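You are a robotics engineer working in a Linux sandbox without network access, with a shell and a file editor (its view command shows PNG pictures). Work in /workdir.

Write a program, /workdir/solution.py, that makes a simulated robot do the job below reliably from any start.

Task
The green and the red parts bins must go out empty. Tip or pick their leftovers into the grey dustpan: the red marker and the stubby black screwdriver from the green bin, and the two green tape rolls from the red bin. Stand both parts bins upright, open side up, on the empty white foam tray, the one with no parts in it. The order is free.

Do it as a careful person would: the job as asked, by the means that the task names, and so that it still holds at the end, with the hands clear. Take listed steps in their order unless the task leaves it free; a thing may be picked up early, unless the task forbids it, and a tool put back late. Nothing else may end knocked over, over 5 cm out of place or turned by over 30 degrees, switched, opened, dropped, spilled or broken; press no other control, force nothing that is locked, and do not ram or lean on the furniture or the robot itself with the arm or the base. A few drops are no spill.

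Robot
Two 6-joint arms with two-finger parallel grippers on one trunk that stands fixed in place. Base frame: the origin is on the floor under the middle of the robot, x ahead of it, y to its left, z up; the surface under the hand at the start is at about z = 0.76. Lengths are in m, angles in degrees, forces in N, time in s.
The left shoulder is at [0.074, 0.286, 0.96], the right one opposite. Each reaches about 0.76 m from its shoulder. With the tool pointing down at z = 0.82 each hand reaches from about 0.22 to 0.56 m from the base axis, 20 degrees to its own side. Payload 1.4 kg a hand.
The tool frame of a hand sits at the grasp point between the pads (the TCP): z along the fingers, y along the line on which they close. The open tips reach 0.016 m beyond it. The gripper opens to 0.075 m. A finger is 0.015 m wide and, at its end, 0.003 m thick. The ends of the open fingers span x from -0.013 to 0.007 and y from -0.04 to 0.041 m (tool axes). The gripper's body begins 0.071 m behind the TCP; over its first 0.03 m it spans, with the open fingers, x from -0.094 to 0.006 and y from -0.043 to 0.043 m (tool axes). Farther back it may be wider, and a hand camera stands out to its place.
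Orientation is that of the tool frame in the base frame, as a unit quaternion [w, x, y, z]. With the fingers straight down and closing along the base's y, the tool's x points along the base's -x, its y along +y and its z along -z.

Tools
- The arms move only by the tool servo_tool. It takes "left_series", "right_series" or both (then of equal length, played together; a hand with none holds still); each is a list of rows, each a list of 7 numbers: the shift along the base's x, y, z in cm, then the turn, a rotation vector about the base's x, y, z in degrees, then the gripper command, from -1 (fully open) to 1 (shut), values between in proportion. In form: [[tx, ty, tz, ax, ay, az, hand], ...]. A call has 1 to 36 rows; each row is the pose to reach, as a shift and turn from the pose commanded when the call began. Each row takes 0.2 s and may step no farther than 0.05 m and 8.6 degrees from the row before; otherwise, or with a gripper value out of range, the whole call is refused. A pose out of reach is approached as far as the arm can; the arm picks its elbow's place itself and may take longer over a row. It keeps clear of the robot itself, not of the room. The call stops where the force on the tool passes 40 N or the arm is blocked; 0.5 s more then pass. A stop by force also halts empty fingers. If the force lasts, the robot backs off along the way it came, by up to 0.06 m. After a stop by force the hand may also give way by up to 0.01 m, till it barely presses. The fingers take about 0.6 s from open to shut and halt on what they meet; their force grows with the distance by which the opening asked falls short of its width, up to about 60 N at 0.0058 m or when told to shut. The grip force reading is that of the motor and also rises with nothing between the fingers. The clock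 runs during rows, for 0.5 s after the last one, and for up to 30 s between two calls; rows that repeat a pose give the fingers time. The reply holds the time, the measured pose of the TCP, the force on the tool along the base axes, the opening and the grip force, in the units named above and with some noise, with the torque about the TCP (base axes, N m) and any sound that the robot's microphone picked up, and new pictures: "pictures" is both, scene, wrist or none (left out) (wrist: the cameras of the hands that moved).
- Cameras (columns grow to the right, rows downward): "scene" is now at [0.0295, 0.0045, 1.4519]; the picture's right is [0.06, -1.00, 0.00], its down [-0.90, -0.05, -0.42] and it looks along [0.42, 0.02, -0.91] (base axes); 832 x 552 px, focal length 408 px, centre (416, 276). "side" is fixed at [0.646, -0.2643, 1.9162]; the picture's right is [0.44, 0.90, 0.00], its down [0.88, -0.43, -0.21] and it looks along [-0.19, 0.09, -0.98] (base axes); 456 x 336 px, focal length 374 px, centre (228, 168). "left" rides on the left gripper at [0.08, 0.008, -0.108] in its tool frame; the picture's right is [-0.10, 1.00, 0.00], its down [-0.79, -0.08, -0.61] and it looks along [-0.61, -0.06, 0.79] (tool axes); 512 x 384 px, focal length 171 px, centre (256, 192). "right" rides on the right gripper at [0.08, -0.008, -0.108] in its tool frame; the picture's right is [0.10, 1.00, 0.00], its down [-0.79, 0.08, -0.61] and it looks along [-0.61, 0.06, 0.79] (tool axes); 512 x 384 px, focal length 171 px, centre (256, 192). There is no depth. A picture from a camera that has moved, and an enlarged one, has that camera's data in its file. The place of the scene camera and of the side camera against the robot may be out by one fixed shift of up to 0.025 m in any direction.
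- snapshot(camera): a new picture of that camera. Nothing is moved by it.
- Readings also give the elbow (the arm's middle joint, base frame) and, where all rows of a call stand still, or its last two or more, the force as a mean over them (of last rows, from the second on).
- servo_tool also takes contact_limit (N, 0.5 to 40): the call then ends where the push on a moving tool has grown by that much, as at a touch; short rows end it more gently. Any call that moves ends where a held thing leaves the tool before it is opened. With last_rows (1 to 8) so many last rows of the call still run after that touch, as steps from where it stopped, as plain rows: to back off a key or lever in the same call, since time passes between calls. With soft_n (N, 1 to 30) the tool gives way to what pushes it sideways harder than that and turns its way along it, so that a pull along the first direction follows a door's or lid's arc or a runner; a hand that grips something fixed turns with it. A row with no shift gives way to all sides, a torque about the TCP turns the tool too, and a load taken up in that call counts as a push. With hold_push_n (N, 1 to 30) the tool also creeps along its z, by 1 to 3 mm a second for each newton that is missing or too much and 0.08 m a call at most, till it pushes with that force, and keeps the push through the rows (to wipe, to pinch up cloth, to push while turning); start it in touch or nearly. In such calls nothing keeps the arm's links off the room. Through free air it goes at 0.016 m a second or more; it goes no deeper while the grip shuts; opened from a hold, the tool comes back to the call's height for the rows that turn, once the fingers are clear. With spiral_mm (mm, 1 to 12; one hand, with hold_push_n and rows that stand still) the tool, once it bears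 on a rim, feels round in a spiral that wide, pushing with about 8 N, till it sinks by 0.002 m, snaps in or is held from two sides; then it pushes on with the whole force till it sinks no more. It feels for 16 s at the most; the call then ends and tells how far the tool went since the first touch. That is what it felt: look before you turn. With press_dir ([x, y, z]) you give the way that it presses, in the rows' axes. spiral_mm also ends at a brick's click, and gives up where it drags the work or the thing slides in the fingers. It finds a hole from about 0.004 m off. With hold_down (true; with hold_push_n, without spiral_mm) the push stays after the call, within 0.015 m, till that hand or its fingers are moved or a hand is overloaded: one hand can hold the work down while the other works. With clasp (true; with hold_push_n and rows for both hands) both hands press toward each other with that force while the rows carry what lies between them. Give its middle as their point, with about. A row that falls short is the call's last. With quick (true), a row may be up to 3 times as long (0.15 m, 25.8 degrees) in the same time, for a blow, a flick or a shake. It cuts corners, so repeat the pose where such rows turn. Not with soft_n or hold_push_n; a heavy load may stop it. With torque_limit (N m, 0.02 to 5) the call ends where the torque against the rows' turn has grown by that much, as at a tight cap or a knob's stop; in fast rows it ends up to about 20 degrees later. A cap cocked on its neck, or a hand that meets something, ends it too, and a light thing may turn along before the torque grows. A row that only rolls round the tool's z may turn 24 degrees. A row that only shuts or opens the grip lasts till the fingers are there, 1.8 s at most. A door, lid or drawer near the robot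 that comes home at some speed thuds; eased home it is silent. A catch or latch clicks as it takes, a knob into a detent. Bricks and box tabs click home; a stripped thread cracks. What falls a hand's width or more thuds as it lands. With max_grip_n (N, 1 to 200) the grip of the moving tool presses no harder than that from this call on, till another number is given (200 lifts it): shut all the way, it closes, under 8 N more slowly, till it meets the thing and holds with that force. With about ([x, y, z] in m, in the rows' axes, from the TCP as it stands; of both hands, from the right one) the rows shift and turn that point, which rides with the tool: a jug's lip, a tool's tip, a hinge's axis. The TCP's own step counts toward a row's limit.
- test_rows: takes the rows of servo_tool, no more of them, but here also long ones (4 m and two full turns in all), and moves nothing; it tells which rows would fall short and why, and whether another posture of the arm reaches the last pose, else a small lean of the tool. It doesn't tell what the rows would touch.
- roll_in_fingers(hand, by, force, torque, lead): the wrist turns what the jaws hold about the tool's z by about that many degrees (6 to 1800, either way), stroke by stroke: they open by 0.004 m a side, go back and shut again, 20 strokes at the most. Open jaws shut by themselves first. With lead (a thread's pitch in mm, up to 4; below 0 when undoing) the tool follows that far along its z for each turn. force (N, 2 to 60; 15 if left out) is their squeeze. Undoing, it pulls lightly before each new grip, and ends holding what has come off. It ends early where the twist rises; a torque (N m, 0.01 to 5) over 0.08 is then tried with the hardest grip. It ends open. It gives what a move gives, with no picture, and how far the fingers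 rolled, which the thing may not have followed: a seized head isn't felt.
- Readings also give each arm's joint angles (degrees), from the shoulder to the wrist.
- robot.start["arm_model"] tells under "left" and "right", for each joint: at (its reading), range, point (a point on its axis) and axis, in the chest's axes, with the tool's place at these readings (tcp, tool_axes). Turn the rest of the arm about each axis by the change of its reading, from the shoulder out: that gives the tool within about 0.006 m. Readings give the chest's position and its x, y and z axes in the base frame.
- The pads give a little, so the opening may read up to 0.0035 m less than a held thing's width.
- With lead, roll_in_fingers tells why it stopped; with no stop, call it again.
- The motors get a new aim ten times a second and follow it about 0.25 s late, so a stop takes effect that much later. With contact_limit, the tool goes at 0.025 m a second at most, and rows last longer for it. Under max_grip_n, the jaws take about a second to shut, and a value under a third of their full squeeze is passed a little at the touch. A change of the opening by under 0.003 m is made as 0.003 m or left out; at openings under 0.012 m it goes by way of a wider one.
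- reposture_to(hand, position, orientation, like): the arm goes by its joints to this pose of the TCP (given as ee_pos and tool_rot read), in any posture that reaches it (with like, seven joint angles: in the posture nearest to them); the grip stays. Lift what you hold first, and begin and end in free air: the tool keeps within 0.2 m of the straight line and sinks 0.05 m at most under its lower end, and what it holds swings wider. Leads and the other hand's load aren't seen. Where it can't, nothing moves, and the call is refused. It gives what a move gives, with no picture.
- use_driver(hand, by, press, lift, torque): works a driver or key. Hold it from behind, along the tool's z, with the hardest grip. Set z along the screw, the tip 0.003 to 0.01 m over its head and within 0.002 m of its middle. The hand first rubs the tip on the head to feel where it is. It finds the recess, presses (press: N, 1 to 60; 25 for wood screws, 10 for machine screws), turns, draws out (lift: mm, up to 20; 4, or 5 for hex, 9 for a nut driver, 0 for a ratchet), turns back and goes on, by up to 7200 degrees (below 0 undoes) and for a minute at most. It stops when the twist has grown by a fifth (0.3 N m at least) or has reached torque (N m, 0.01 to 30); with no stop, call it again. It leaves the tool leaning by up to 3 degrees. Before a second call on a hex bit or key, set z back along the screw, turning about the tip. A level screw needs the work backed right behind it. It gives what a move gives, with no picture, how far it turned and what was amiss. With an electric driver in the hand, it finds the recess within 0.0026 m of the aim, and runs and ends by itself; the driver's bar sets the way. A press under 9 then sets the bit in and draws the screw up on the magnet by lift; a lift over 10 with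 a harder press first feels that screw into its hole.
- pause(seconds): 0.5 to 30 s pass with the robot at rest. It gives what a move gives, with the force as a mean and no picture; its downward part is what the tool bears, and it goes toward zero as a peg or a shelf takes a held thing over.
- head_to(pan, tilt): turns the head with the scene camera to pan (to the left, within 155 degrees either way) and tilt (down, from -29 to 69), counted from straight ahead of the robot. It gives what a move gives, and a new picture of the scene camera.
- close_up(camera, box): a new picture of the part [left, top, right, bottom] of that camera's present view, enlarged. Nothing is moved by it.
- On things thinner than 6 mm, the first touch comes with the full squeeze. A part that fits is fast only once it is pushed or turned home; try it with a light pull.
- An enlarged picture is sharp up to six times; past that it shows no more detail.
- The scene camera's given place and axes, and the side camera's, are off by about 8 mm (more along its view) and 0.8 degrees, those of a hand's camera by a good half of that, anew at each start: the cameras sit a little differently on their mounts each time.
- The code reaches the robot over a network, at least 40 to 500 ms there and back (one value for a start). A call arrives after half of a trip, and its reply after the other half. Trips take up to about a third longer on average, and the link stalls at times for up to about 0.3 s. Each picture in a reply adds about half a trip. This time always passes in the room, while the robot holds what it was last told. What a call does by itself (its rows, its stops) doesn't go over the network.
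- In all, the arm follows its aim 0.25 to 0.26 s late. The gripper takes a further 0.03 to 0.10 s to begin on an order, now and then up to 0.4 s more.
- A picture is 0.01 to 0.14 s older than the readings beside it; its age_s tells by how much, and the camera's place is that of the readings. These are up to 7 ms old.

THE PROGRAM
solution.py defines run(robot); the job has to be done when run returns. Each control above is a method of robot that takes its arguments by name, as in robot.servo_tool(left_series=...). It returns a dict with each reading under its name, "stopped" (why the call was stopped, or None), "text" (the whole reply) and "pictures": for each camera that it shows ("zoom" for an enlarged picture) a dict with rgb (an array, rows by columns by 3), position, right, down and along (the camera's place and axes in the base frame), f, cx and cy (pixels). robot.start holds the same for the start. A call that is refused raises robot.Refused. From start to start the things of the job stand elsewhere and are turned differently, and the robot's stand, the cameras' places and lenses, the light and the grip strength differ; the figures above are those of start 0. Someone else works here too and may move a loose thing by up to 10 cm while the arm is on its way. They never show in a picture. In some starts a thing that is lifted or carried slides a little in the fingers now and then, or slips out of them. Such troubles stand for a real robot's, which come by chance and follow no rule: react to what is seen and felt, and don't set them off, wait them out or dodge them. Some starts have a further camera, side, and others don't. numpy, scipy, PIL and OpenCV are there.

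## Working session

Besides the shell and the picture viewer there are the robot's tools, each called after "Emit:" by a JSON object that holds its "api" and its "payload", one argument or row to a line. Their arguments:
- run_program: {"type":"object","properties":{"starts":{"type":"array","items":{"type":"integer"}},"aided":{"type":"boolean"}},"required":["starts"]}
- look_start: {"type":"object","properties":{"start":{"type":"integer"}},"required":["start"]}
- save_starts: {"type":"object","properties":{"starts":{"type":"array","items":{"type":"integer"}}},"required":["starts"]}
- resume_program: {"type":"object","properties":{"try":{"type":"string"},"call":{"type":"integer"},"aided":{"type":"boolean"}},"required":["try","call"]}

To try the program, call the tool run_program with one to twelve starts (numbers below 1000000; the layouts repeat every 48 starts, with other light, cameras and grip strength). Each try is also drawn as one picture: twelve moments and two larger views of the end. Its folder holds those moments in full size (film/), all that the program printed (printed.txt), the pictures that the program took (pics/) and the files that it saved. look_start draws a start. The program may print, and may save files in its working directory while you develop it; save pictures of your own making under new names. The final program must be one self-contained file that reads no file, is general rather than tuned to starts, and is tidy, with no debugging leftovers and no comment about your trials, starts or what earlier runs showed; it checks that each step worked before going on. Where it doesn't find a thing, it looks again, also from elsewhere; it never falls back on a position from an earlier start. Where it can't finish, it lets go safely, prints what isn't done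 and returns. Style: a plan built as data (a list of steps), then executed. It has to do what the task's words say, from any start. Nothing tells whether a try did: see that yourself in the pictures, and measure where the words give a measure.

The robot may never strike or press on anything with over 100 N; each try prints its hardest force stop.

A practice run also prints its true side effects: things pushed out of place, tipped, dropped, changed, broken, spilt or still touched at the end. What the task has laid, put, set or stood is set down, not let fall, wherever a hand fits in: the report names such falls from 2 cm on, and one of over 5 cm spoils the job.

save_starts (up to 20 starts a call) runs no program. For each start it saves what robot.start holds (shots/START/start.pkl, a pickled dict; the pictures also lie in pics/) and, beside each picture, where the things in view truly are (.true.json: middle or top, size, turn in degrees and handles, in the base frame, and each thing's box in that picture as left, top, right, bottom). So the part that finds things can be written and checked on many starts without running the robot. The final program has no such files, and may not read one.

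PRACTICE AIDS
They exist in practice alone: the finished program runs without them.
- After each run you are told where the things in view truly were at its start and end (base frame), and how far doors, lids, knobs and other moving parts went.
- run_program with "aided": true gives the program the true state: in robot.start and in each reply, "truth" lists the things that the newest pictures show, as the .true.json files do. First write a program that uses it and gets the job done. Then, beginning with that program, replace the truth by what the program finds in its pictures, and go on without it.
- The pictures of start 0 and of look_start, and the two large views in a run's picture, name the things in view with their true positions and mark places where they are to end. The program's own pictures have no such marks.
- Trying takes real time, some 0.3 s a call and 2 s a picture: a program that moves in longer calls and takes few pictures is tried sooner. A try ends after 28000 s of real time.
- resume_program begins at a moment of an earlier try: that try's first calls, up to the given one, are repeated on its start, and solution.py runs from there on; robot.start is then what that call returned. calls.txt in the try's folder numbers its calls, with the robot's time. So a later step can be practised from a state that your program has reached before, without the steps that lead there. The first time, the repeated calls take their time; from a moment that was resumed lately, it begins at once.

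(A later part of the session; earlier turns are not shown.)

```bash
cd /workdir; cat src/d_plan.py
```

```text
# ---------------------------------------------------------------- planning

def edge_points(solids, step=0.007):
    """Points along the edges of eight-cornered solids."""
    points = []
    for solid in solids:
        for a, b in ((a, a | bit) for a in range(8) for bit in (1, 2, 4) if not a & bit):
            points.append(np.linspace(solid[a], solid[b], int(np.linalg.norm(solid[b] - solid[a]) / step) + 2))
    return np.unique(np.round(np.vstack(points) / 0.002), axis=0) * 0.002


def clearance(poses, points, walls, far=0.03):
    """For each pose of a body, the distance from its points to the nearest wall; walls reach down to the bench."""
    room = np.full(len(poses.pos), far)
    size = np.linalg.norm(points, axis=1).max() + far
    for frame, (xs, ys, zs) in walls:
        local = frame.inverse() @ poses
        low, high = np.array([xs[0], ys[0], -9]), np.array([xs[1], ys[1], zs[1]])
        near = np.linalg.norm(local.pos - np.clip(local.pos, low, high), axis=1) < size
        if near.any():
            cloud = local.rot[near].astype(np.float32) @ points.T.astype(np.float32)
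            cloud += (local.pos[near] - (low + high) / 2).astype(np.float32)[..., None]
            cloud = np.maximum(abs(cloud) - ((high - low) / 2).astype(np.float32)[:, None], 0)
            room[near] = np.minimum(room[near], np.sqrt(np.einsum("nip,nip->np", cloud, cloud).min(1)))
    return room


def hand_clearance(hand, poses, openings, walls):
    room = np.zeros(len(openings))
    for opening in np.unique(openings):
        points = edge_points(gripper_solids(opening) + camera_solids(hand))
        room[openings == opening] = clearance(poses[openings == opening], points, walls)
    return room


def risk(room):
    """The cost of passing a thing at this distance."""
    return 4 * np.exp(-room / 0.004) + 50 * (room < 0.003)


def strain(margin):
    """The cost of working this near to the limit of the arm's reach."""
    return 1.5 * (1 - np.clip(margin, 0, 1)) ** 2 + 50 * (margin < 0.1)


def tool_axes(yaw, tilt, lean=0):
    """The tool pointing down, then tilted about its closing line, leaned sideways and turned about the vertical."""
    angles = np.stack(np.broadcast_arrays(yaw, lean, np.negative(tilt)), -1)
    return Rotation.from_euler("ZXY", angles, degrees=True).as_matrix() @ DOWN


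def both_ways(skews):
    return np.concatenate([np.array(skews), np.array(skews) + 180])


TILTS = np.arange(-10, 46, 5)
GRIPS = {
    "tape": dict(along=[0], yaw=np.arange(0, 360, 10), lean=[0], opening=[0.075], shift=[-0.004, 0, 0.004]),
    "marker": dict(along=[0], yaw=both_ways([-20, -10, 0, 10, 20]), lean=[-10, 0, 10], opening=[0.032, 0.046],
                   shift=[-0.03, -0.015, 0, 0.015, 0.03]),
    "screwdriver": dict(along=[-0.023], yaw=both_ways([-30, -20, -10, 0, 10, 20, 30]), lean=[-20, -10, 0, 10, 20],
                        opening=[0.05, 0.06], shift=[-0.01, 0, 0.01])}


def leftover_grips(hand, item, walls):
    """Ways to pinch a leftover: tool poses in its frame, openings and costs."""
    ways, model = GRIPS[item.kind], LEFTOVERS[item.kind]
    along, yaw, lean, opening, shift, tilt = combinations(*ways.values(), TILTS)
    rot = tool_axes(yaw, tilt, lean)
    round_one = item.kind == "tape"
    line = turn(yaw[:, None] * UP * round_one)[:, :, 0]
    height = model["middle"]
    pos = np.outer(along, [1, 0, 0]) + shift[:, None] * line + UP * height
    pos -= rot @ [-0.003 - 0.2 * (height - 0.009), 0, 0.007 - (height - 0.009)]
    tips = np.min([(rot @ [x, 0, 0.016])[:, 2] for x in (-0.007, 0.007)], axis=0) - abs(rot[:, 2, 1]) * opening / 2
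    poses = Pose(pos - rot[:, :, 2] * ((pos[:, 2] + tips - 0.002) / rot[:, 2, 2])[:, None], rot)
    skew = 0 if round_one else abs(wrap(yaw, 180))
    fit = (opening - model["width"] / np.cos(np.radians(skew)) - 0.022 * np.tan(np.radians(skew))) / 2
    cost = 0.5 * risk(fit) + (skew / 40) ** 2 + (lean / 30) ** 2 + ((tilt - 15) / 60) ** 2 + 0.2 * (shift / shift.max()) ** 2
    keep = cost < 10
    poses, opening = poses[keep], opening[keep]
    room = hand_clearance(hand, item.pose @ poses, opening, walls)
    return poses, opening, cost[keep] + risk(room)


def hover(poses, top=BENCH + BIN_HEIGHT):
    """Tool poses raised till the fingertips pass over a height."""
    return poses.at_height(np.maximum(poses.pos[..., 2], top + 0.04))


def reach_cost(arm, poses, top=BENCH + BIN_HEIGHT):
    return strain(np.minimum(arm.margin(poses), arm.margin(hover(poses, top))))


def plan_pick(arm, item, walls, near=None):
    """The best way to pinch a leftover: cost, the part of it due to reach, tool pose in its frame, opening."""
    grips, openings, anywhere = leftover_grips(arm.hand, item, walls)
    poses = item.pose @ grips
    cost = anywhere + reach_cost(arm, poses)
    bias = 0 if near is None else 1.5 * np.linalg.norm(poses.rot - near.rot, axis=(1, 2))
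    best = np.argmin(cost + bias)
    return cost[best], cost[best] - anywhere.min(), grips[best], openings[best]


def plan_drop(arm, kind, grip, opening, pan, wish, walls):
    """The best place for a leftover in the dustpan near the one wished for: cost, pose in the pan's frame."""
    x, y, yaw = combinations(np.arange(0.005, 0.091, 0.005), np.arange(-0.09, 0.091, 0.005), np.arange(0, 360, 15))
    spots = Pose.flat(x, y, FLOORS["pan"][2], yaw)
    cost = reach_cost(arm, pan.pose @ spots @ grip, BENCH + 0.05) + np.hypot(x - wish[0], y - wish[1]) / 0.015
    if kind != "tape":
        cost += 2 * np.sin(np.radians(yaw)) ** 2
    keep = np.argsort(cost + 3 * (np.round(x / 0.005) % 3 + np.round(y / 0.005) % 3 > 0))[:2500]
    spots, cost = spots[keep], cost[keep]
    body = edge_points([block(*box) for box in LEFTOVERS[kind]["body"]])
    cost += 2 * risk(clearance(pan.pose @ spots, body, walls))
    cost += 2 * risk(hand_clearance(arm.hand, pan.pose @ spots @ grip, np.full(len(cost), opening), walls))
    return cost.min(), spots[np.argmin(cost)]


def bin_grips():
    """Ways to take a bin by a side wall: tool poses in its frame, openings and costs."""
    side, along, yaw, tilt, opening = combinations([1, -1], np.arange(-0.06, 0.061, 0.02), [0, 180],
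                                                   [10, 18, 25, 30, 35], [0.018, 0.03])
    poses = Pose(np.c_[along, side * (BIN_WIDTH - 0.002), 0 * along + BIN_HEIGHT - 0.02], tool_axes(yaw, tilt))
    return poses, opening, 0.5 * risk((opening - BIN_WALL) / 2) + (along / 0.07) ** 2 + ((tilt - 20) / 40) ** 2


BIN_GRIPS, RELEASE = bin_grips(), 0.016
FOOTPRINT = np.vstack([edge_points([block([-BIN_LENGTH, BIN_LENGTH], [-BIN_WIDTH, BIN_WIDTH], [0, 0])]),
                       patch((-0.09, 0.09), (-0.045, 0.045), 0.03)])


def carry_way(start, goal, others):
    """A bin's poses from above its start to above its goal: along the bench, or just over what is in the way."""
    way = start.toward(goal, np.linspace(0, 1, int(start.gap(goal)[0] / 0.02) + 4)).at_height(BENCH)
    heights = np.full(len(way.pos), BENCH + 0.003)
    for other in others:
        room = clearance(way, FOOTPRINT, [(other.pose, other.box)], 0.06)
        if np.any(room <= min(0.012, 0.7 * room[0], 0.7 * room[-1] or 1)):
            near = room <= min(0.04, 0.7 * room[-1])
            heights = np.maximum(heights, near * (other.pose.pos[2] + other.box[2, 1] + 0.025))
    heights = np.maximum.accumulate(heights[::-1])[::-1]
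    for k in range(1, len(heights)):
        heights[k] = max(heights[k], heights[k - 1] - 0.02)
    return way.at_height(heights)


def plan_carry(arms, start, goal, others):
    """The best way to move a bin: cost, arm, tool pose in the bin's frame, opening."""
    way, walls = carry_way(start, goal, others), [wall for other in others for wall in other.walls()]
    highest = np.flatnonzero(way.pos[:, 2] == way.pos[0, 2])[-1]
    stations = [start, start.moved(UP * 0.06), way[0], way[highest], way[-1], goal.moved(UP * 0.06), goal]
    best = (np.inf, None, None, None)
    for arm in arms:
        grips, openings, cost = BIN_GRIPS
        cost = cost + strain(np.min([arm.margin(station @ grips) for station in stations], axis=0))
        keep = np.argsort(cost)[:60]
        keep = keep[cost[keep] < 10]
        if len(keep):
            grips, openings = grips[keep], openings[keep]
            cost = cost[keep] + risk(hand_clearance(arm.hand, start @ grips, openings, walls))
            cost += risk(hand_clearance(arm.hand, goal @ grips, np.full(len(keep), RELEASE), walls))
            k = np.argmin(cost)
            best = min(best, (cost[k] + 8 * (way.pos[0, 2] - BENCH), arm, grips[k], openings[k]), key=lambda plan: plan[0])
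    return best


def cheapest(goals, costs, more, tries=40):
    """The goal with the least cost, of which a part is known for all and the rest is worked out one by one."""
    best = (np.inf, None)
    for k in np.argsort(costs)[:tries]:
        if costs[k] < min(best[0], 50):
            best = min(best, (costs[k] + more(goals[k]), goals[k]), key=lambda pair: pair[0])
    return best


def tray_slots(start, tray, others, side):
    """Places for a bin on the tray, the first one at the far side, and their costs."""
    x, y, yaw = combinations([-0.028, -0.014, 0], np.arange(-0.102, 0.103, 0.004), [0, 180])
    slots = tray.pose @ Pose.flat(x, y, FLOORS["tray"][2], yaw)
    bins = [other for other in others if other.kind == "bin"]
    cost = risk(clearance(slots, FOOTPRINT, [(other.pose, other.box) for other in bins]))
    cost += 2 * risk(clearance(slots, FOOTPRINT * 0.97, tray.walls())) + (wrap(slots.yaw - start.yaw) / 100) ** 2
    if not any(tray.holds(other.pose.pos) for other in bins):
        cost += 60 * np.maximum(side * (slots.pos[:, 1] - tray.pose.pos[1]) + 0.094, 0)
    return slots, cost


def plan_stand(arms, start, tray, others, side, tries=40):
    return cheapest(*tray_slots(start, tray, others, side), lambda slot: plan_carry(arms, start, slot, others)[0], tries)


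def plan_shift(arms, picker, parts_bin, items, tray, others, edge):
    """The best place on the bench for a bin, where it can be emptied and taken on from: cost, pose."""
    start = parts_bin.pose
    x, y, yaw = combinations(edge + np.arange(0.095, 0.16, 0.015), np.arange(-0.1, 0.25, 0.01), np.arange(-60, 61, 7.5))
    spots = Pose.flat(x, y, BENCH, start.yaw + yaw)
    room = clearance(spots, FOOTPRINT, [(other.pose, other.box) for other in others])
    cost = 2 * risk(room - 0.004) + (yaw / 50) ** 2 + 2 * np.linalg.norm(spots.pos - start.pos, axis=1)
    cost += 20 * np.maximum(edge + 0.11 - x, 0)
    spots, cost = spots[cost < 10], cost[cost < 10]
    for item in items:
        grips, _, costs = leftover_grips(picker.hand, item, parts_bin.walls())
        cost += np.min([costs[k] + reach_cost(picker, spots @ item.local @ grips[k])
                        for k in np.argsort(costs)[:80]], axis=0)
    return cheapest(spots, cost, lambda spot: plan_carry(arms, start, spot, others)[0] +
                    plan_stand(arms, spot, tray, others, SIDE[picker.hand], 2)[0])


def plan_view(arm, points, weights, walls):
    """The pose from which the hand camera best shows some points: the weight shown, the pose, which are shown."""
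    steps = np.arange(-0.12, 0.121, 0.04)
    dx, dy, yaw, tilt, lean = combinations(steps, steps, np.arange(-90, 91, 30), [0, 15, 30], [-20, 0, 20])
    top = max(frame.pos[2] + box[2][1] for frame, box in walls)
    poses = Pose(np.average(points, axis=0, weights=weights) + np.c_[dx, dy, 0 * dx], tool_axes(yaw, tilt, lean))
    poses = poses.at_height(top + 0.055)
    poses = poses[arm.margin(poses) > 0.4]
    if len(poses.pos) == 0:
        return 0, None, None
    eyes = poses @ arm.mount
    x, y, z = np.moveaxis(eyes.inverse().put(points), -1, 0)
    shown = (abs(x) < 1.1 * z) & (y > -0.95 * z) & (y < -0.15 * z) & in_sight(eyes.pos, points, walls)
    way = points - eyes.pos[:, None]
    worth = (shown * -way[..., 2] / np.linalg.norm(way, axis=2)) @ weights
    best = np.argmax(worth)
    return worth[best], poses[best], shown[best]
```

```bash
cd /workdir; cat src/e_job.py src/z_dev.py; cat tmp/ev.py tmp/dev.py
```

```text
# ---------------------------------------------------------------- the job

class Job:
    """What is known of the bench, and the skills that work on it."""

    HEAD = [(0, 58), (12, 62), (-12, 52)]

    def __init__(self, robot):
        self.robot, self.arms = robot, [Arm(robot, hand) for hand in SIDE]
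        self.things = {name: Thing(name, kind, colour) for name, kind, colour in THINGS}
        self.pan, self.tray, self.bench = self.things["dustpan"], self.things["tray"], Thing("bench", "bench", "bench")
        self.bins = [thing for thing in self.things.values() if thing.kind == "bin"]
        self.items, self.head, self.overview, self.scene_fix, self.gains = [], None, None, None, None
        self.refuge, self.fresh = None, False

    def others(self, thing=None):
        return [other for other in self.things.values() if other is not thing and other.pose is not None]

    def walls(self, but=None):
        return [wall for thing in self.others() + self.items if thing is not but for wall in thing.walls()]

    @property
    def picker(self):
        return min(self.arms, key=lambda arm: np.linalg.norm(arm_base(arm.hand) - self.pan.pose.pos))

    def level_under(self, thing, point):
        on_tray = thing.kind == "bin" and self.tray.pose is not None and self.tray.holds(point)
        return BENCH + FLOORS["tray"][2] * on_tray

    # ---- seeing

    def scene_view(self, picture):
        if self.gains is None:
            self.gains = white_balance(picture["rgb"])
        view = View(picture, self.gains)
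        view.pose = view.pose @ (self.scene_fix or Pose())
        view.hidden = view.cover([solid for arm in self.arms for solid in arm.solids()], int(0.02 * view.f))
        return view

    def track(self, view, things):
        """Follow things in a scene picture, and search for those that have gone. Tells which are missing."""
        missing = []
        for thing in things:
            if thing.pose is not None:
                trial = Thing(thing.name, thing.kind, thing.colour, thing.pose)
                align(view, [trial], np.zeros(6), [LEVEL * [0.02, 0.02, 0, 0, 0, 8]], [8, 5, 3, 3])
                if outline_match(view, trial, self.others(thing)) > 0.6:
                    thing.pose = trial.pose
                    continue
            score, pose = search(view, thing, self.others(thing), lambda point: self.level_under(thing, point))
            print("   search", thing.name, round(score, 2))  # DEV
            if score > 0.4:
                thing.pose = pose.at_height(self.level_under(thing, pose.pos))
            else:
                missing.append(thing.name)
        return missing

    def survey(self, things=None):
        """Find the things and the leftovers in sight with the scene camera."""
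        for head in self.HEAD:
            reply = self.robot.snapshot(camera="scene") if head == self.head else self.robot.head_to(pan=head[0], tilt=head[1])
            self.head, view = head, self.scene_view(reply["pictures"]["scene"])
            self.overview, missing = view, self.track(view, things or self.things.values())
            if not missing:
                break
        else:
            raise Trouble("cannot find the " + " or the ".join(missing))
        if things is None:
            given, play = view.pose, [0.015] * 3 + [0.8] * 3 if self.scene_fix is None else np.zeros(6)
            align(view, self.others(), play, [LEVEL * [0.05, 0.05, 0, 0, 0, 10]] * 4, [8, 5, 3, 3, 3])
            if self.scene_fix is None:
                self.scene_fix, self.bench.pose = given.inverse() @ view.pose, Pose([bench_edge(view), 0, BENCH])
            self.items, self.fresh = [], True
            self.note(view, self.bins + [self.pan])
            DEV.seen("survey", self, view)  # DEV

    def note(self, view, homes):
        """Add the leftovers that a picture shows to those known, in place of older sightings of them."""
        found = [item for home in homes for kind in LEFTOVERS for item in spot(view, kind, home, self.others())]
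        self.items = found + [old for old in self.items if not any(new.is_at(old) for new in found)]
        return found

    def look(self, arm):
        """Work out from a picture of the hand camera where the hand truly is among the things."""
        view, tool, things = arm.view(), arm.pose, self.others()
        for again in (False, True):
            firsts, view.pose = [thing.pose for thing in things], tool @ arm.mount
            align(view, things, arm.doubt, [LEVEL * [0.002, 0.002, 0, 0, 0, 0.5]] * 4, [30, 24, 18, 12, 8, 5], tool.pos)
            align(view, things, arm.doubt / 3, [LEVEL * [0.003, 0.003, 0, 0, 0, 1]] * 4, [8, 5, 3, 3, 3], tool.pos)
            DEV.seen("look", self, view, arm, tool, view.pose @ arm.mount.inverse())  # DEV
            lost = [thing for thing in things if thing.seen > 40 and thing.match < 0.35]
            if not lost:
                arm.locate(view.pose @ arm.mount.inverse())
                return view
            for thing, pose in zip(things, firsts):
                thing.pose = pose
            if again or not arm.loaded:
                raise Trouble(f"the {lost[0].name} is not where it was")
            self.survey(lost)

    def watch(self, arm, parts_bin, grip):
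        """Work out from an enlarged scene picture where the bin in the hand truly is."""
        parts_bin.pose, things = arm.pose @ grip.inverse(), self.others()
        pixels = self.overview.pixels(np.vstack(parts_bin.solids() + self.tray.solids()))
        low, high = np.maximum(pixels.min(0) - 25, 0), np.minimum(pixels.max(0) + 25, self.overview.shape[::-1])
        view = self.scene_view(self.robot.close_up(camera="scene", box=[*map(int, low), *map(int, high)])["pictures"]["zoom"])
        plays = [[0.015, 0.015, 0.006, 4, 4, 4] if thing is parts_bin else LEVEL * [0.004, 0.004, 0, 0, 0, 1] for thing in things]
        align(view, things, np.zeros(6), plays, [36, 28, 20, 14, 8, 5, 3, 3])
        DEV.seen("watch", self, view, arm, arm.pose, parts_bin.pose @ grip)  # DEV
        if parts_bin.match < 0.35:
            raise Trouble(f"the {parts_bin.name} is not in the hand as it was")
        arm.locate(parts_bin.pose @ grip)
        lost = [thing for thing in self.others(parts_bin) if thing.seen > 60 and thing.match < 0.35]
        if lost:
            self.survey(lost)

    def find(self, kind, source):
        """A leftover that is not yet in the dustpan; the hand cameras look where the scene camera cannot."""
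        def best():
            loose = [item for item in self.items if item.kind == kind and item.home is not self.pan]
            return max(loose, key=lambda item: item.score + (item.home is source), default=None)

        for home in sorted(self.bins, key=lambda home: home is not source):
            xs, ys, floor = FLOORS[home.kind]
            points = home.pose.put(patch(np.add(xs, [0.025, -0.025]), np.add(ys, [0.025, -0.025]), 0.02) + UP * 0.02)
            weights = np.where(in_sight(self.overview.pose.pos[None], points, self.walls())[0], 0.2, 1.0)
            for _ in range(2):
                if best():
                    return best()
                views = [(*plan_view(arm, points, weights, self.walls()), arm) for arm in self.arms]
                worth, pose, shown, arm = max(views, key=lambda view: view[0] * (1.3 if view[3] is self.picker else 1))
                if worth < 1:
                    break
                self.go(arm, pose, arm.WIDEST)
                self.note(self.look(arm), [home])
                weights = weights * ~shown + 1e-3
        if not best():
            raise Trouble(f"cannot find the {kind}")
        return best()

    # ---- moving

    def go(self, arm, pose, opening):
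        self.fresh = False
        for other in self.arms:
            if other is not arm:
                other.park()
        arm.travel(pose, opening)

    def withdraw(self):
        """Put down what a hand still holds, and take the hands up and out of the way."""
        for arm in self.arms:
            if arm.loaded:
                above, rest = self.refuge
                try:
                    arm.glide(arm.drawn_in(arm.pose.at_height(max(arm.pose.pos[2], above.pos[2]))), above, step=0.012)
                except Trouble:
                    rest = arm.pose.at_height(rest.pos[2])
                arm.lower(rest)
            if arm.opening == 0:
                arm.grip(arm.width + 0.014)
            near = [thing for thing in self.others() if np.linalg.norm(thing.pose.pos - arm.pose.pos) < 0.3]
            top = max([thing.pose.pos[2] + thing.box[2, 1] for thing in near], default=BENCH + BIN_HEIGHT)
            way = arm.pose.toward(hover(arm.pose, top), np.linspace(0, 1, 12))
            way = way[arm.margin(way) > 0.05]
            if len(way.pos) and way.pos[-1, 2] > arm.pose.pos[2] + 0.01:
                arm.glide(way[-1], step=0.015)
            arm.park()

    def pick(self, item):
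        """Take a leftover and lift it clear. Tells the tool's pose in its frame."""
        arm, model = self.picker, LEFTOVERS[item.kind]
        _, _, grip, opening = plan_pick(arm, item, self.walls(item))
        self.go(arm, hover(item.pose @ grip), opening)
        for _ in range(4):
            found = [new for new in self.note(self.look(arm), [item.home]) if new.kind == item.kind]
            if not found:
                raise Trouble(f"the {item.kind} is not where it was")
            item = min(found, key=lambda new: np.linalg.norm(new.pose.pos - item.pose.pos))
            cost, _, grip, arm.opening = plan_pick(arm, item, self.walls(item), arm.pose)
            print("   pick", item.kind, round(cost, 1), arm.opening)  # DEV
            if cost > 20:
                raise Trouble(f"the hand has no room to take the {item.kind}")
            distance, angle = arm.pose.gap(hover(item.pose @ grip))
            arm.settle(hover(item.pose @ grip))
            if distance < 0.012 and angle < 6:
                break
        above = UP * (model["body"][0][2][1] + 0.01)
        if arm.lower((item.pose @ grip).moved(above)) > 0.01:
            raise Trouble("the hand met something on its way down")
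        self.look(arm)
        arm.settle((item.pose @ grip).moved(above), 0.005)
        if arm.lower(item.pose @ grip) > 0.007:
            raise Trouble(f"the fingers came down on the {item.kind}")
        opening, self.refuge = arm.opening, (hover(arm.pose), arm.pose)
        arm.grip(0, 25)
        print("   width", arm.width)  # DEV
        if abs(arm.width - model["width"]) > 0.006:
            arm.grip(opening)
            raise Trouble(f"the fingers missed the {item.kind}")
        self.items.remove(item)
        grip = item.pose.inverse() @ arm.pose
        grip = grip.moved(-grip.rot[:, 1] * ((grip.pos - model["pinch"]) @ grip.rot[:, 1]))
        arm.glide(hover(arm.pose), step=0.012)
        return grip

    def drop(self, kind, grip, wish):
        """Lay the leftover in the hand into the dustpan."""
        arm = self.picker
        opening = min(LEFTOVERS[kind]["width"] + 0.014, arm.WIDEST)
        cost, place = plan_drop(arm, kind, grip, opening, self.pan, wish, self.walls())
        arm.glide(arm.drawn_in(hover(self.pan.pose @ place @ grip)))
        self.note(self.look(arm), [self.pan])
        cost, place = plan_drop(arm, kind, grip, opening, self.pan, wish, self.walls())
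        print("   drop", kind, round(cost, 1), place.pos, place.yaw)  # DEV
        rest = self.pan.pose @ place @ grip
        self.refuge = (rest.moved(UP * 0.07), rest)
        arm.glide(rest.moved(UP * 0.07))
        self.look(arm)
        rest = self.pan.pose @ place @ grip
        arm.settle(rest.moved(UP * 0.055), 0.008)
        if arm.lower(rest.moved(UP * -0.003)) > 0.025:
            raise Trouble("something is in the way in the dustpan")
        arm.grip(opening)

    def take(self, arm, parts_bin, grip, opening):
        """Take a bin by a side wall. Tells the tool's pose in its frame."""
        self.go(arm, (parts_bin.pose @ grip).moved(UP * 0.065), opening)
        for attempt in range(3):
            self.look(arm)
            above = (parts_bin.pose @ grip).moved(UP * 0.048)
            distance, angle = arm.pose.gap(above)
            arm.settle(above)
            if attempt and distance < 0.006:
                break
        if arm.lower(parts_bin.pose @ grip) > 0.008:
            raise Trouble(f"the fingers came down on the {parts_bin.name}")
        arm.grip(0)
        print("   width", arm.width)  # DEV
        if not 0.0012 < arm.width < 0.007:
            arm.grip(opening)
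            raise Trouble(f"the fingers missed the {parts_bin.name}")
        grip = parts_bin.pose.inverse() @ arm.pose
        grip.pos[1] = np.sign(grip.pos[1]) * (BIN_WIDTH - 0.002)
        return grip

    def carry(self, parts_bin, base, place):
        """Slide or lift a bin to a place on the bench or the tray."""
        others = self.others(parts_bin)
        cost, arm, grip, opening = plan_carry(self.arms, parts_bin.pose, base.pose @ place, others)
        print("   carry", parts_bin.name, round(cost, 1), arm.hand, grip.pos, opening, place.pos, place.yaw)  # DEV
        grip = self.take(arm, parts_bin, grip, opening)
        way = carry_way(parts_bin.pose, base.pose @ place, others)
        self.refuge = (way[0] @ grip, arm.pose)
        if way.pos[0, 2] > parts_bin.pose.pos[2] + 0.01:
            arm.glide(way[0] @ grip, step=0.012)
            self.watch(arm, parts_bin, grip)
        short = np.linalg.norm((way.pos - way.pos[-1])[:, :2], axis=1) > 0.025
        if short.any():
            arm.glide(*[way[k] @ grip for k in np.flatnonzero(short)], step=0.03)
            self.watch(arm, parts_bin, grip)
        for _ in range(3):
            above = (base.pose @ place).at_height(way.pos[-1, 2])
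            arm.settle(above @ grip, 0.008)
            self.watch(arm, parts_bin, grip)
            distance, angle = parts_bin.pose.gap(above)
            if distance < 0.007 and angle < 2.5:
                break
        goal = base.pose @ place
        self.refuge = (above @ grip, goal @ grip)
        if above.pos[2] > goal.pos[2] + 0.02:
            arm.settle(goal.moved(UP * 0.016) @ grip, 0.005)
        if arm.lower(goal.moved(UP * -0.004) @ grip) > 0.02:
            raise Trouble(f"something is under the {parts_bin.name}")
        arm.grip(RELEASE)
        parts_bin.pose = goal

    def make_room(self, parts_bin):
        """Move a bin to where it can be emptied and taken on from. Tells whether there was a better place."""
        items = [item for item in self.items if item.home is parts_bin]
        _, goal = plan_shift(self.arms, self.picker, parts_bin, items, self.tray, self.others(parts_bin), self.bench.pose.pos[0])
        if goal is None or np.all(np.less(goal.gap(parts_bin.pose), [0.015, 7])):
            return False
        self.carry(parts_bin, self.bench, self.bench.pose.inverse() @ goal)
        return True

    # ---- the steps

    def is_cleared(self, kind, source, count, wish):
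        return sum(item.kind == kind and item.home is self.pan for item in self.items) >= count

    def clear(self, kind, source, count, wish):
        item = self.find(kind, self.things[source])
        cost, stretch, _, _ = plan_pick(self.picker, item, self.walls(item))
        if stretch > 0.7 and item.home.kind == "bin" and self.make_room(item.home):
            return
        if cost > 20:
            raise Trouble(f"the hand cannot get at the {kind}")
        self.drop(kind, self.pick(item), wish)

    def is_stood(self, name):
        return all(self.tray.holds(point, -0.003) for point in self.things[name].pose.put(FOOTPRINT * 0.97))

    def stand(self, name):
        parts_bin = self.things[name]
        cost, slot = plan_stand(self.arms, parts_bin.pose, self.tray, self.others(parts_bin), SIDE[self.picker.hand])
        if cost > 4 and self.make_room(parts_bin):
            return
        if cost > 20:
            raise Trouble(f"no hand can take the {name} to the tray")
        self.carry(parts_bin, self.tray, self.tray.pose.inverse() @ slot)


THINGS = [("tray", "tray", "white"), ("red bin", "bin", "red"), ("green bin", "bin", "green"), ("dustpan", "pan", "grey")]

# Each step: what it is for, its test, its action, and their arguments.
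PLAN = [
    ("the first tape roll into the dustpan", Job.is_cleared, Job.clear, ("tape", "red bin", 1, (0.018, 0.06))),
    ("the second tape roll into the dustpan", Job.is_cleared, Job.clear, ("tape", "red bin", 2, (0.088, 0.06))),
    ("the red bin onto the tray", Job.is_stood, Job.stand, ("red bin",)),
    ("the marker into the dustpan", Job.is_cleared, Job.clear, ("marker", "green bin", 1, (0.05, -0.015))),
    ("the screwdriver into the dustpan", Job.is_cleared, Job.clear, ("screwdriver", "green bin", 1, (0.045, -0.07))),
    ("the green bin onto the tray", Job.is_stood, Job.stand, ("green bin",)),
]


def run(robot):
    job = Job(robot)
    for purpose, is_done, act, arguments in PLAN:
        for attempt in range(4):
            try:
                if not job.fresh:
                    job.withdraw()
                    job.survey()
                if is_done(job, *arguments):
                    break
                if attempt == 3:
                    return print("GAVE UP")
                print("step:", purpose)
                act(job, *arguments)
            except Trouble as trouble:
                print("trouble:", trouble)
                job.fresh = False


import pickle, time, traceback
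np.set_printoptions(precision=4, suppress=True, linewidth=200)


class DEV:
    log, views, truth = [], [], None

    @staticmethod
    def seen(tag, job, view, arm=None, tool=None, seen=None):
        things = job.others()
        s = ' '.join(f'{t.name[:3]} {t.match:.2f}/{t.seen}' for t in things if t.seen)
        if arm:
            s += f' d {np.round((seen.pos - tool.pos) * 1000, 1)} {np.round(turn_vector(seen.rot @ tool.rot.T), 1)}'
        else:
            s += ' | ' + ' '.join(f'{t.name[:3]} {t.pose.pos[0]:.3f},{t.pose.pos[1]:.3f},{t.pose.yaw:.0f}' for t in things) + f' edge {job.bench.pose.pos[0]:.3f}'
            s += '\n      ' + ' '.join(f'{i.home.name[:3]}/{i.kind[:2]} {i.local.pos[0]:.3f},{i.local.pos[1]:.3f},{i.local.yaw:.0f} s{i.score:.2f} v{i.shown:.1f} |' for i in job.items)
        print(f'  [{len(DEV.log)}] {tag}', s)
        DEV.views.append(dict(call=len(DEV.log), tag=tag, hand={'look':arm and arm.hand,'survey':'scene','watch':'zoom'}[tag], pose=(view.pose.pos, view.pose.rot),
                              prior=None if tool is None else (tool.pos, tool.rot), mount=(arm.mount.pos, arm.mount.rot) if arm else None,
                              gains=arm.gains if tag=='look' else job.gains, hidden=np.packbits(view.hidden > .5),
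                              things={t.name: (t.pose.pos.copy(), t.pose.rot.copy()) for t in things}))

    @staticmethod
    def held(b, grip):
        print('      held', b.pose.pos, f'yaw {b.pose.yaw:.1f} tilt {b.pose.tilt:.1f} grip', grip.pos)


class Spy:
    def __init__(self, robot):
        self._robot, self.start, self.Refused = robot, robot.start, robot.Refused

    def __getattr__(self, name):
        def call(**kw):
            reply = getattr(self._robot, name)(**kw)
            DEV.log.append(dict(name=name, kw=kw, reply=reply))
            extra = [l for l in reply['text'].split('\n') if any(w in l for w in ('reach', 'sound', 'short', 'heard'))]
            if extra or (reply['stopped'] and 'contact_limit' not in kw):
                print(f'  [{len(DEV.log)}] !!', extra, reply['stopped'])
            return reply
        return call


_note = Job.note


def _noted(self, view, homes):
    found = _note(self, view, homes)
    if len(homes) == 1:
        print('      ' + ' '.join(f'{i.home.name[:3]}/{i.kind[:2]} {i.local.pos[0]:.4f},{i.local.pos[1]:.4f},{i.local.yaw:.0f} s{i.score:.2f} v{i.shown:.1f} |' for i in found))
    return found


Job.note = _noted
_run = run


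def run(robot):
    t0 = time.process_time()
    try:
        _run(Spy(robot))
    except Exception:
        print(traceback.format_exc())
    pickle.dump(dict(start=robot.start, log=DEV.log, views=DEV.views), open('log.pkl', 'wb'))
    print('END calls', len(DEV.log), 'pics', len(DEV.views), f'cpu {time.process_time() - t0:.0f}')
    print(('.' * 99 + '\n') * 0, end='')
from dev import *
NAMES={'insulating tape':'tape','marker pen':'marker','stubby screwdriver':'screwdriver'}
KEY={'red bin':'red','green bin':'green','dustpan':'pan','tray':'tray'}
KIND={'red bin':('bin','red'),'green bin':('bin','green'),'dustpan':('pan','grey'),'tray':('tray','white')}
def load(run): return pickle.load(open(glob.glob(f'/workdir/runs/{run}*')[0]+'/log.pkl','rb'))
def view_of(D,v):
    x=D['log'][v['call']-1]['reply']; V=View(x['pictures'][v['hand']],v['gains']); V.pose=Pose(*v['pose'])
    V.hidden=np.unpackbits(v['hidden']).reshape(V.shape).astype(np.float32)
    T={n:Thing(n,*KIND[n],Pose(*p)) for n,p in v['things'].items()}
    return V,T,x
def show(D,calls,n=3,s=1):
    ims=[]
    for v in D['views']:
        if v['call'] in calls:
            V,T,x=view_of(D,v); im=draw(V,list(T.values()),s)
            if v['hand']=='scene': im=cv2.resize(im[130*s:400*s,200*s:760*s],(512*s,247*s)); im=np.vstack([im,np.zeros((137*s,512*s,3),'uint8')])
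            if v['hand']=='zoom': im=cv2.resize(im,(512*s,384*s))
            cv2.putText(im,str(v['call']),(5,im.shape[0]-8),0,.7,(255,255,255),2); ims.append(im)
    save(grid(ims,n))
def errs(D):
    T0={}
    for v in D['views']:
        x=D['log'][v['call']-1]['reply']; TT=truth_things(x.get('truth',[])); T0.update(TT)
        ref='tray' if v['hand'] in('right','zoom') else 'dustpan'
        if KEY[ref] not in T0: continue
        s=''
        tl={t['name']:t.get('tilt') for t in x.get('truth',[])}
        for n,p in v['things'].items():
            if n==ref or KEY[n] not in TT: continue
            P_=Pose(*p); c=P_.put([0,0,.0625]) if 'bin' in n else P_.pos; tc=TT[KEY[n]].pose.pos+([0,0,.0625] if 'bin' in n else 0)
            e=Pose(*v['things'][ref]).local(c)-T0[KEY[ref]].pose.local(tc)
            s+=f' {n[:3]} {np.round(e*1000)} {wrap(P_.yaw-TT[KEY[n]].pose.yaw):.0f}° t{P_.tilt:.0f}/{tl.get({"red bin":"red reject bin","green bin":"green parts bin"}.get(n))}'
        print(v['call'],v['hand'],s)
if __name__=='__main__':
    D=load(sys.argv[1])
    if len(sys.argv)>2: show(D,list(map(int,sys.argv[2:])))
    else: errs(D)
import sys,pickle,json,glob; sys.path.insert(0,'/workdir')
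from core import *
np.set_printoptions(linewidth=200,suppress=True,precision=3)
def truth_things(tr):
    out={}
    for t in tr:
        if 'centre' not in t: continue
        c=t['centre']
        if t['name']=='red reject bin': out['red']=Thing('red','bin','red',Pose.flat(c[0],c[1],c[2]-.0625,t['yaw']-90))
        if t['name']=='green parts bin': out['green']=Thing('green','bin','green',Pose.flat(c[0],c[1],c[2]-.0625,t['yaw']-90))
        if t['name']=='dustpan': out['pan']=Thing('pan','pan','grey',Pose.flat(c[0],c[1],.76,t['yaw']))
        if t['name']=='side base tray' and c[0]<.7: out['tray']=Thing('tray','tray','white',Pose.flat(c[0],c[1],.76,t['yaw']+90))
    return out
def draw(view,things,s=1,rgb=None):
    im=(np.clip(view.rgb,0,1)**0.75*255).astype('uint8') if rgb is None else rgb.copy()
    im[view.hidden>.5]//=2
    im=cv2.resize(im,None,fx=s,fy=s,interpolation=cv2.INTER_CUBIC)
    for t in things:
        p,n=visible_outline(view,t,things)
        if not len(p): continue
        m,c=view.edge_offsets(t.colour,p,n,3)
        for q,mm,cc in zip(view.pixels(p),m,c):
            cv2.circle(im,tuple(np.int32(((q+.5)*s-.5)*8)),8,(255,255,0) if cc and abs(mm)<2 else (255,0,255),-1,shift=3)
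    return im
def save(im,f='a'): cv2.imwrite(f'/workdir/tmp/{f}.png',im[:,:,::-1])
def grid(ims,n):
    ims=list(ims)+[np.zeros_like(ims[0])]*(-len(ims)%n)
    return np.vstack([np.hstack(ims[k:k+n]) for k in range(0,len(ims),n)])
def P(p): return f'{p.pos} yaw {p.yaw:.1f} tilt {p.tilt:.1f}'
```

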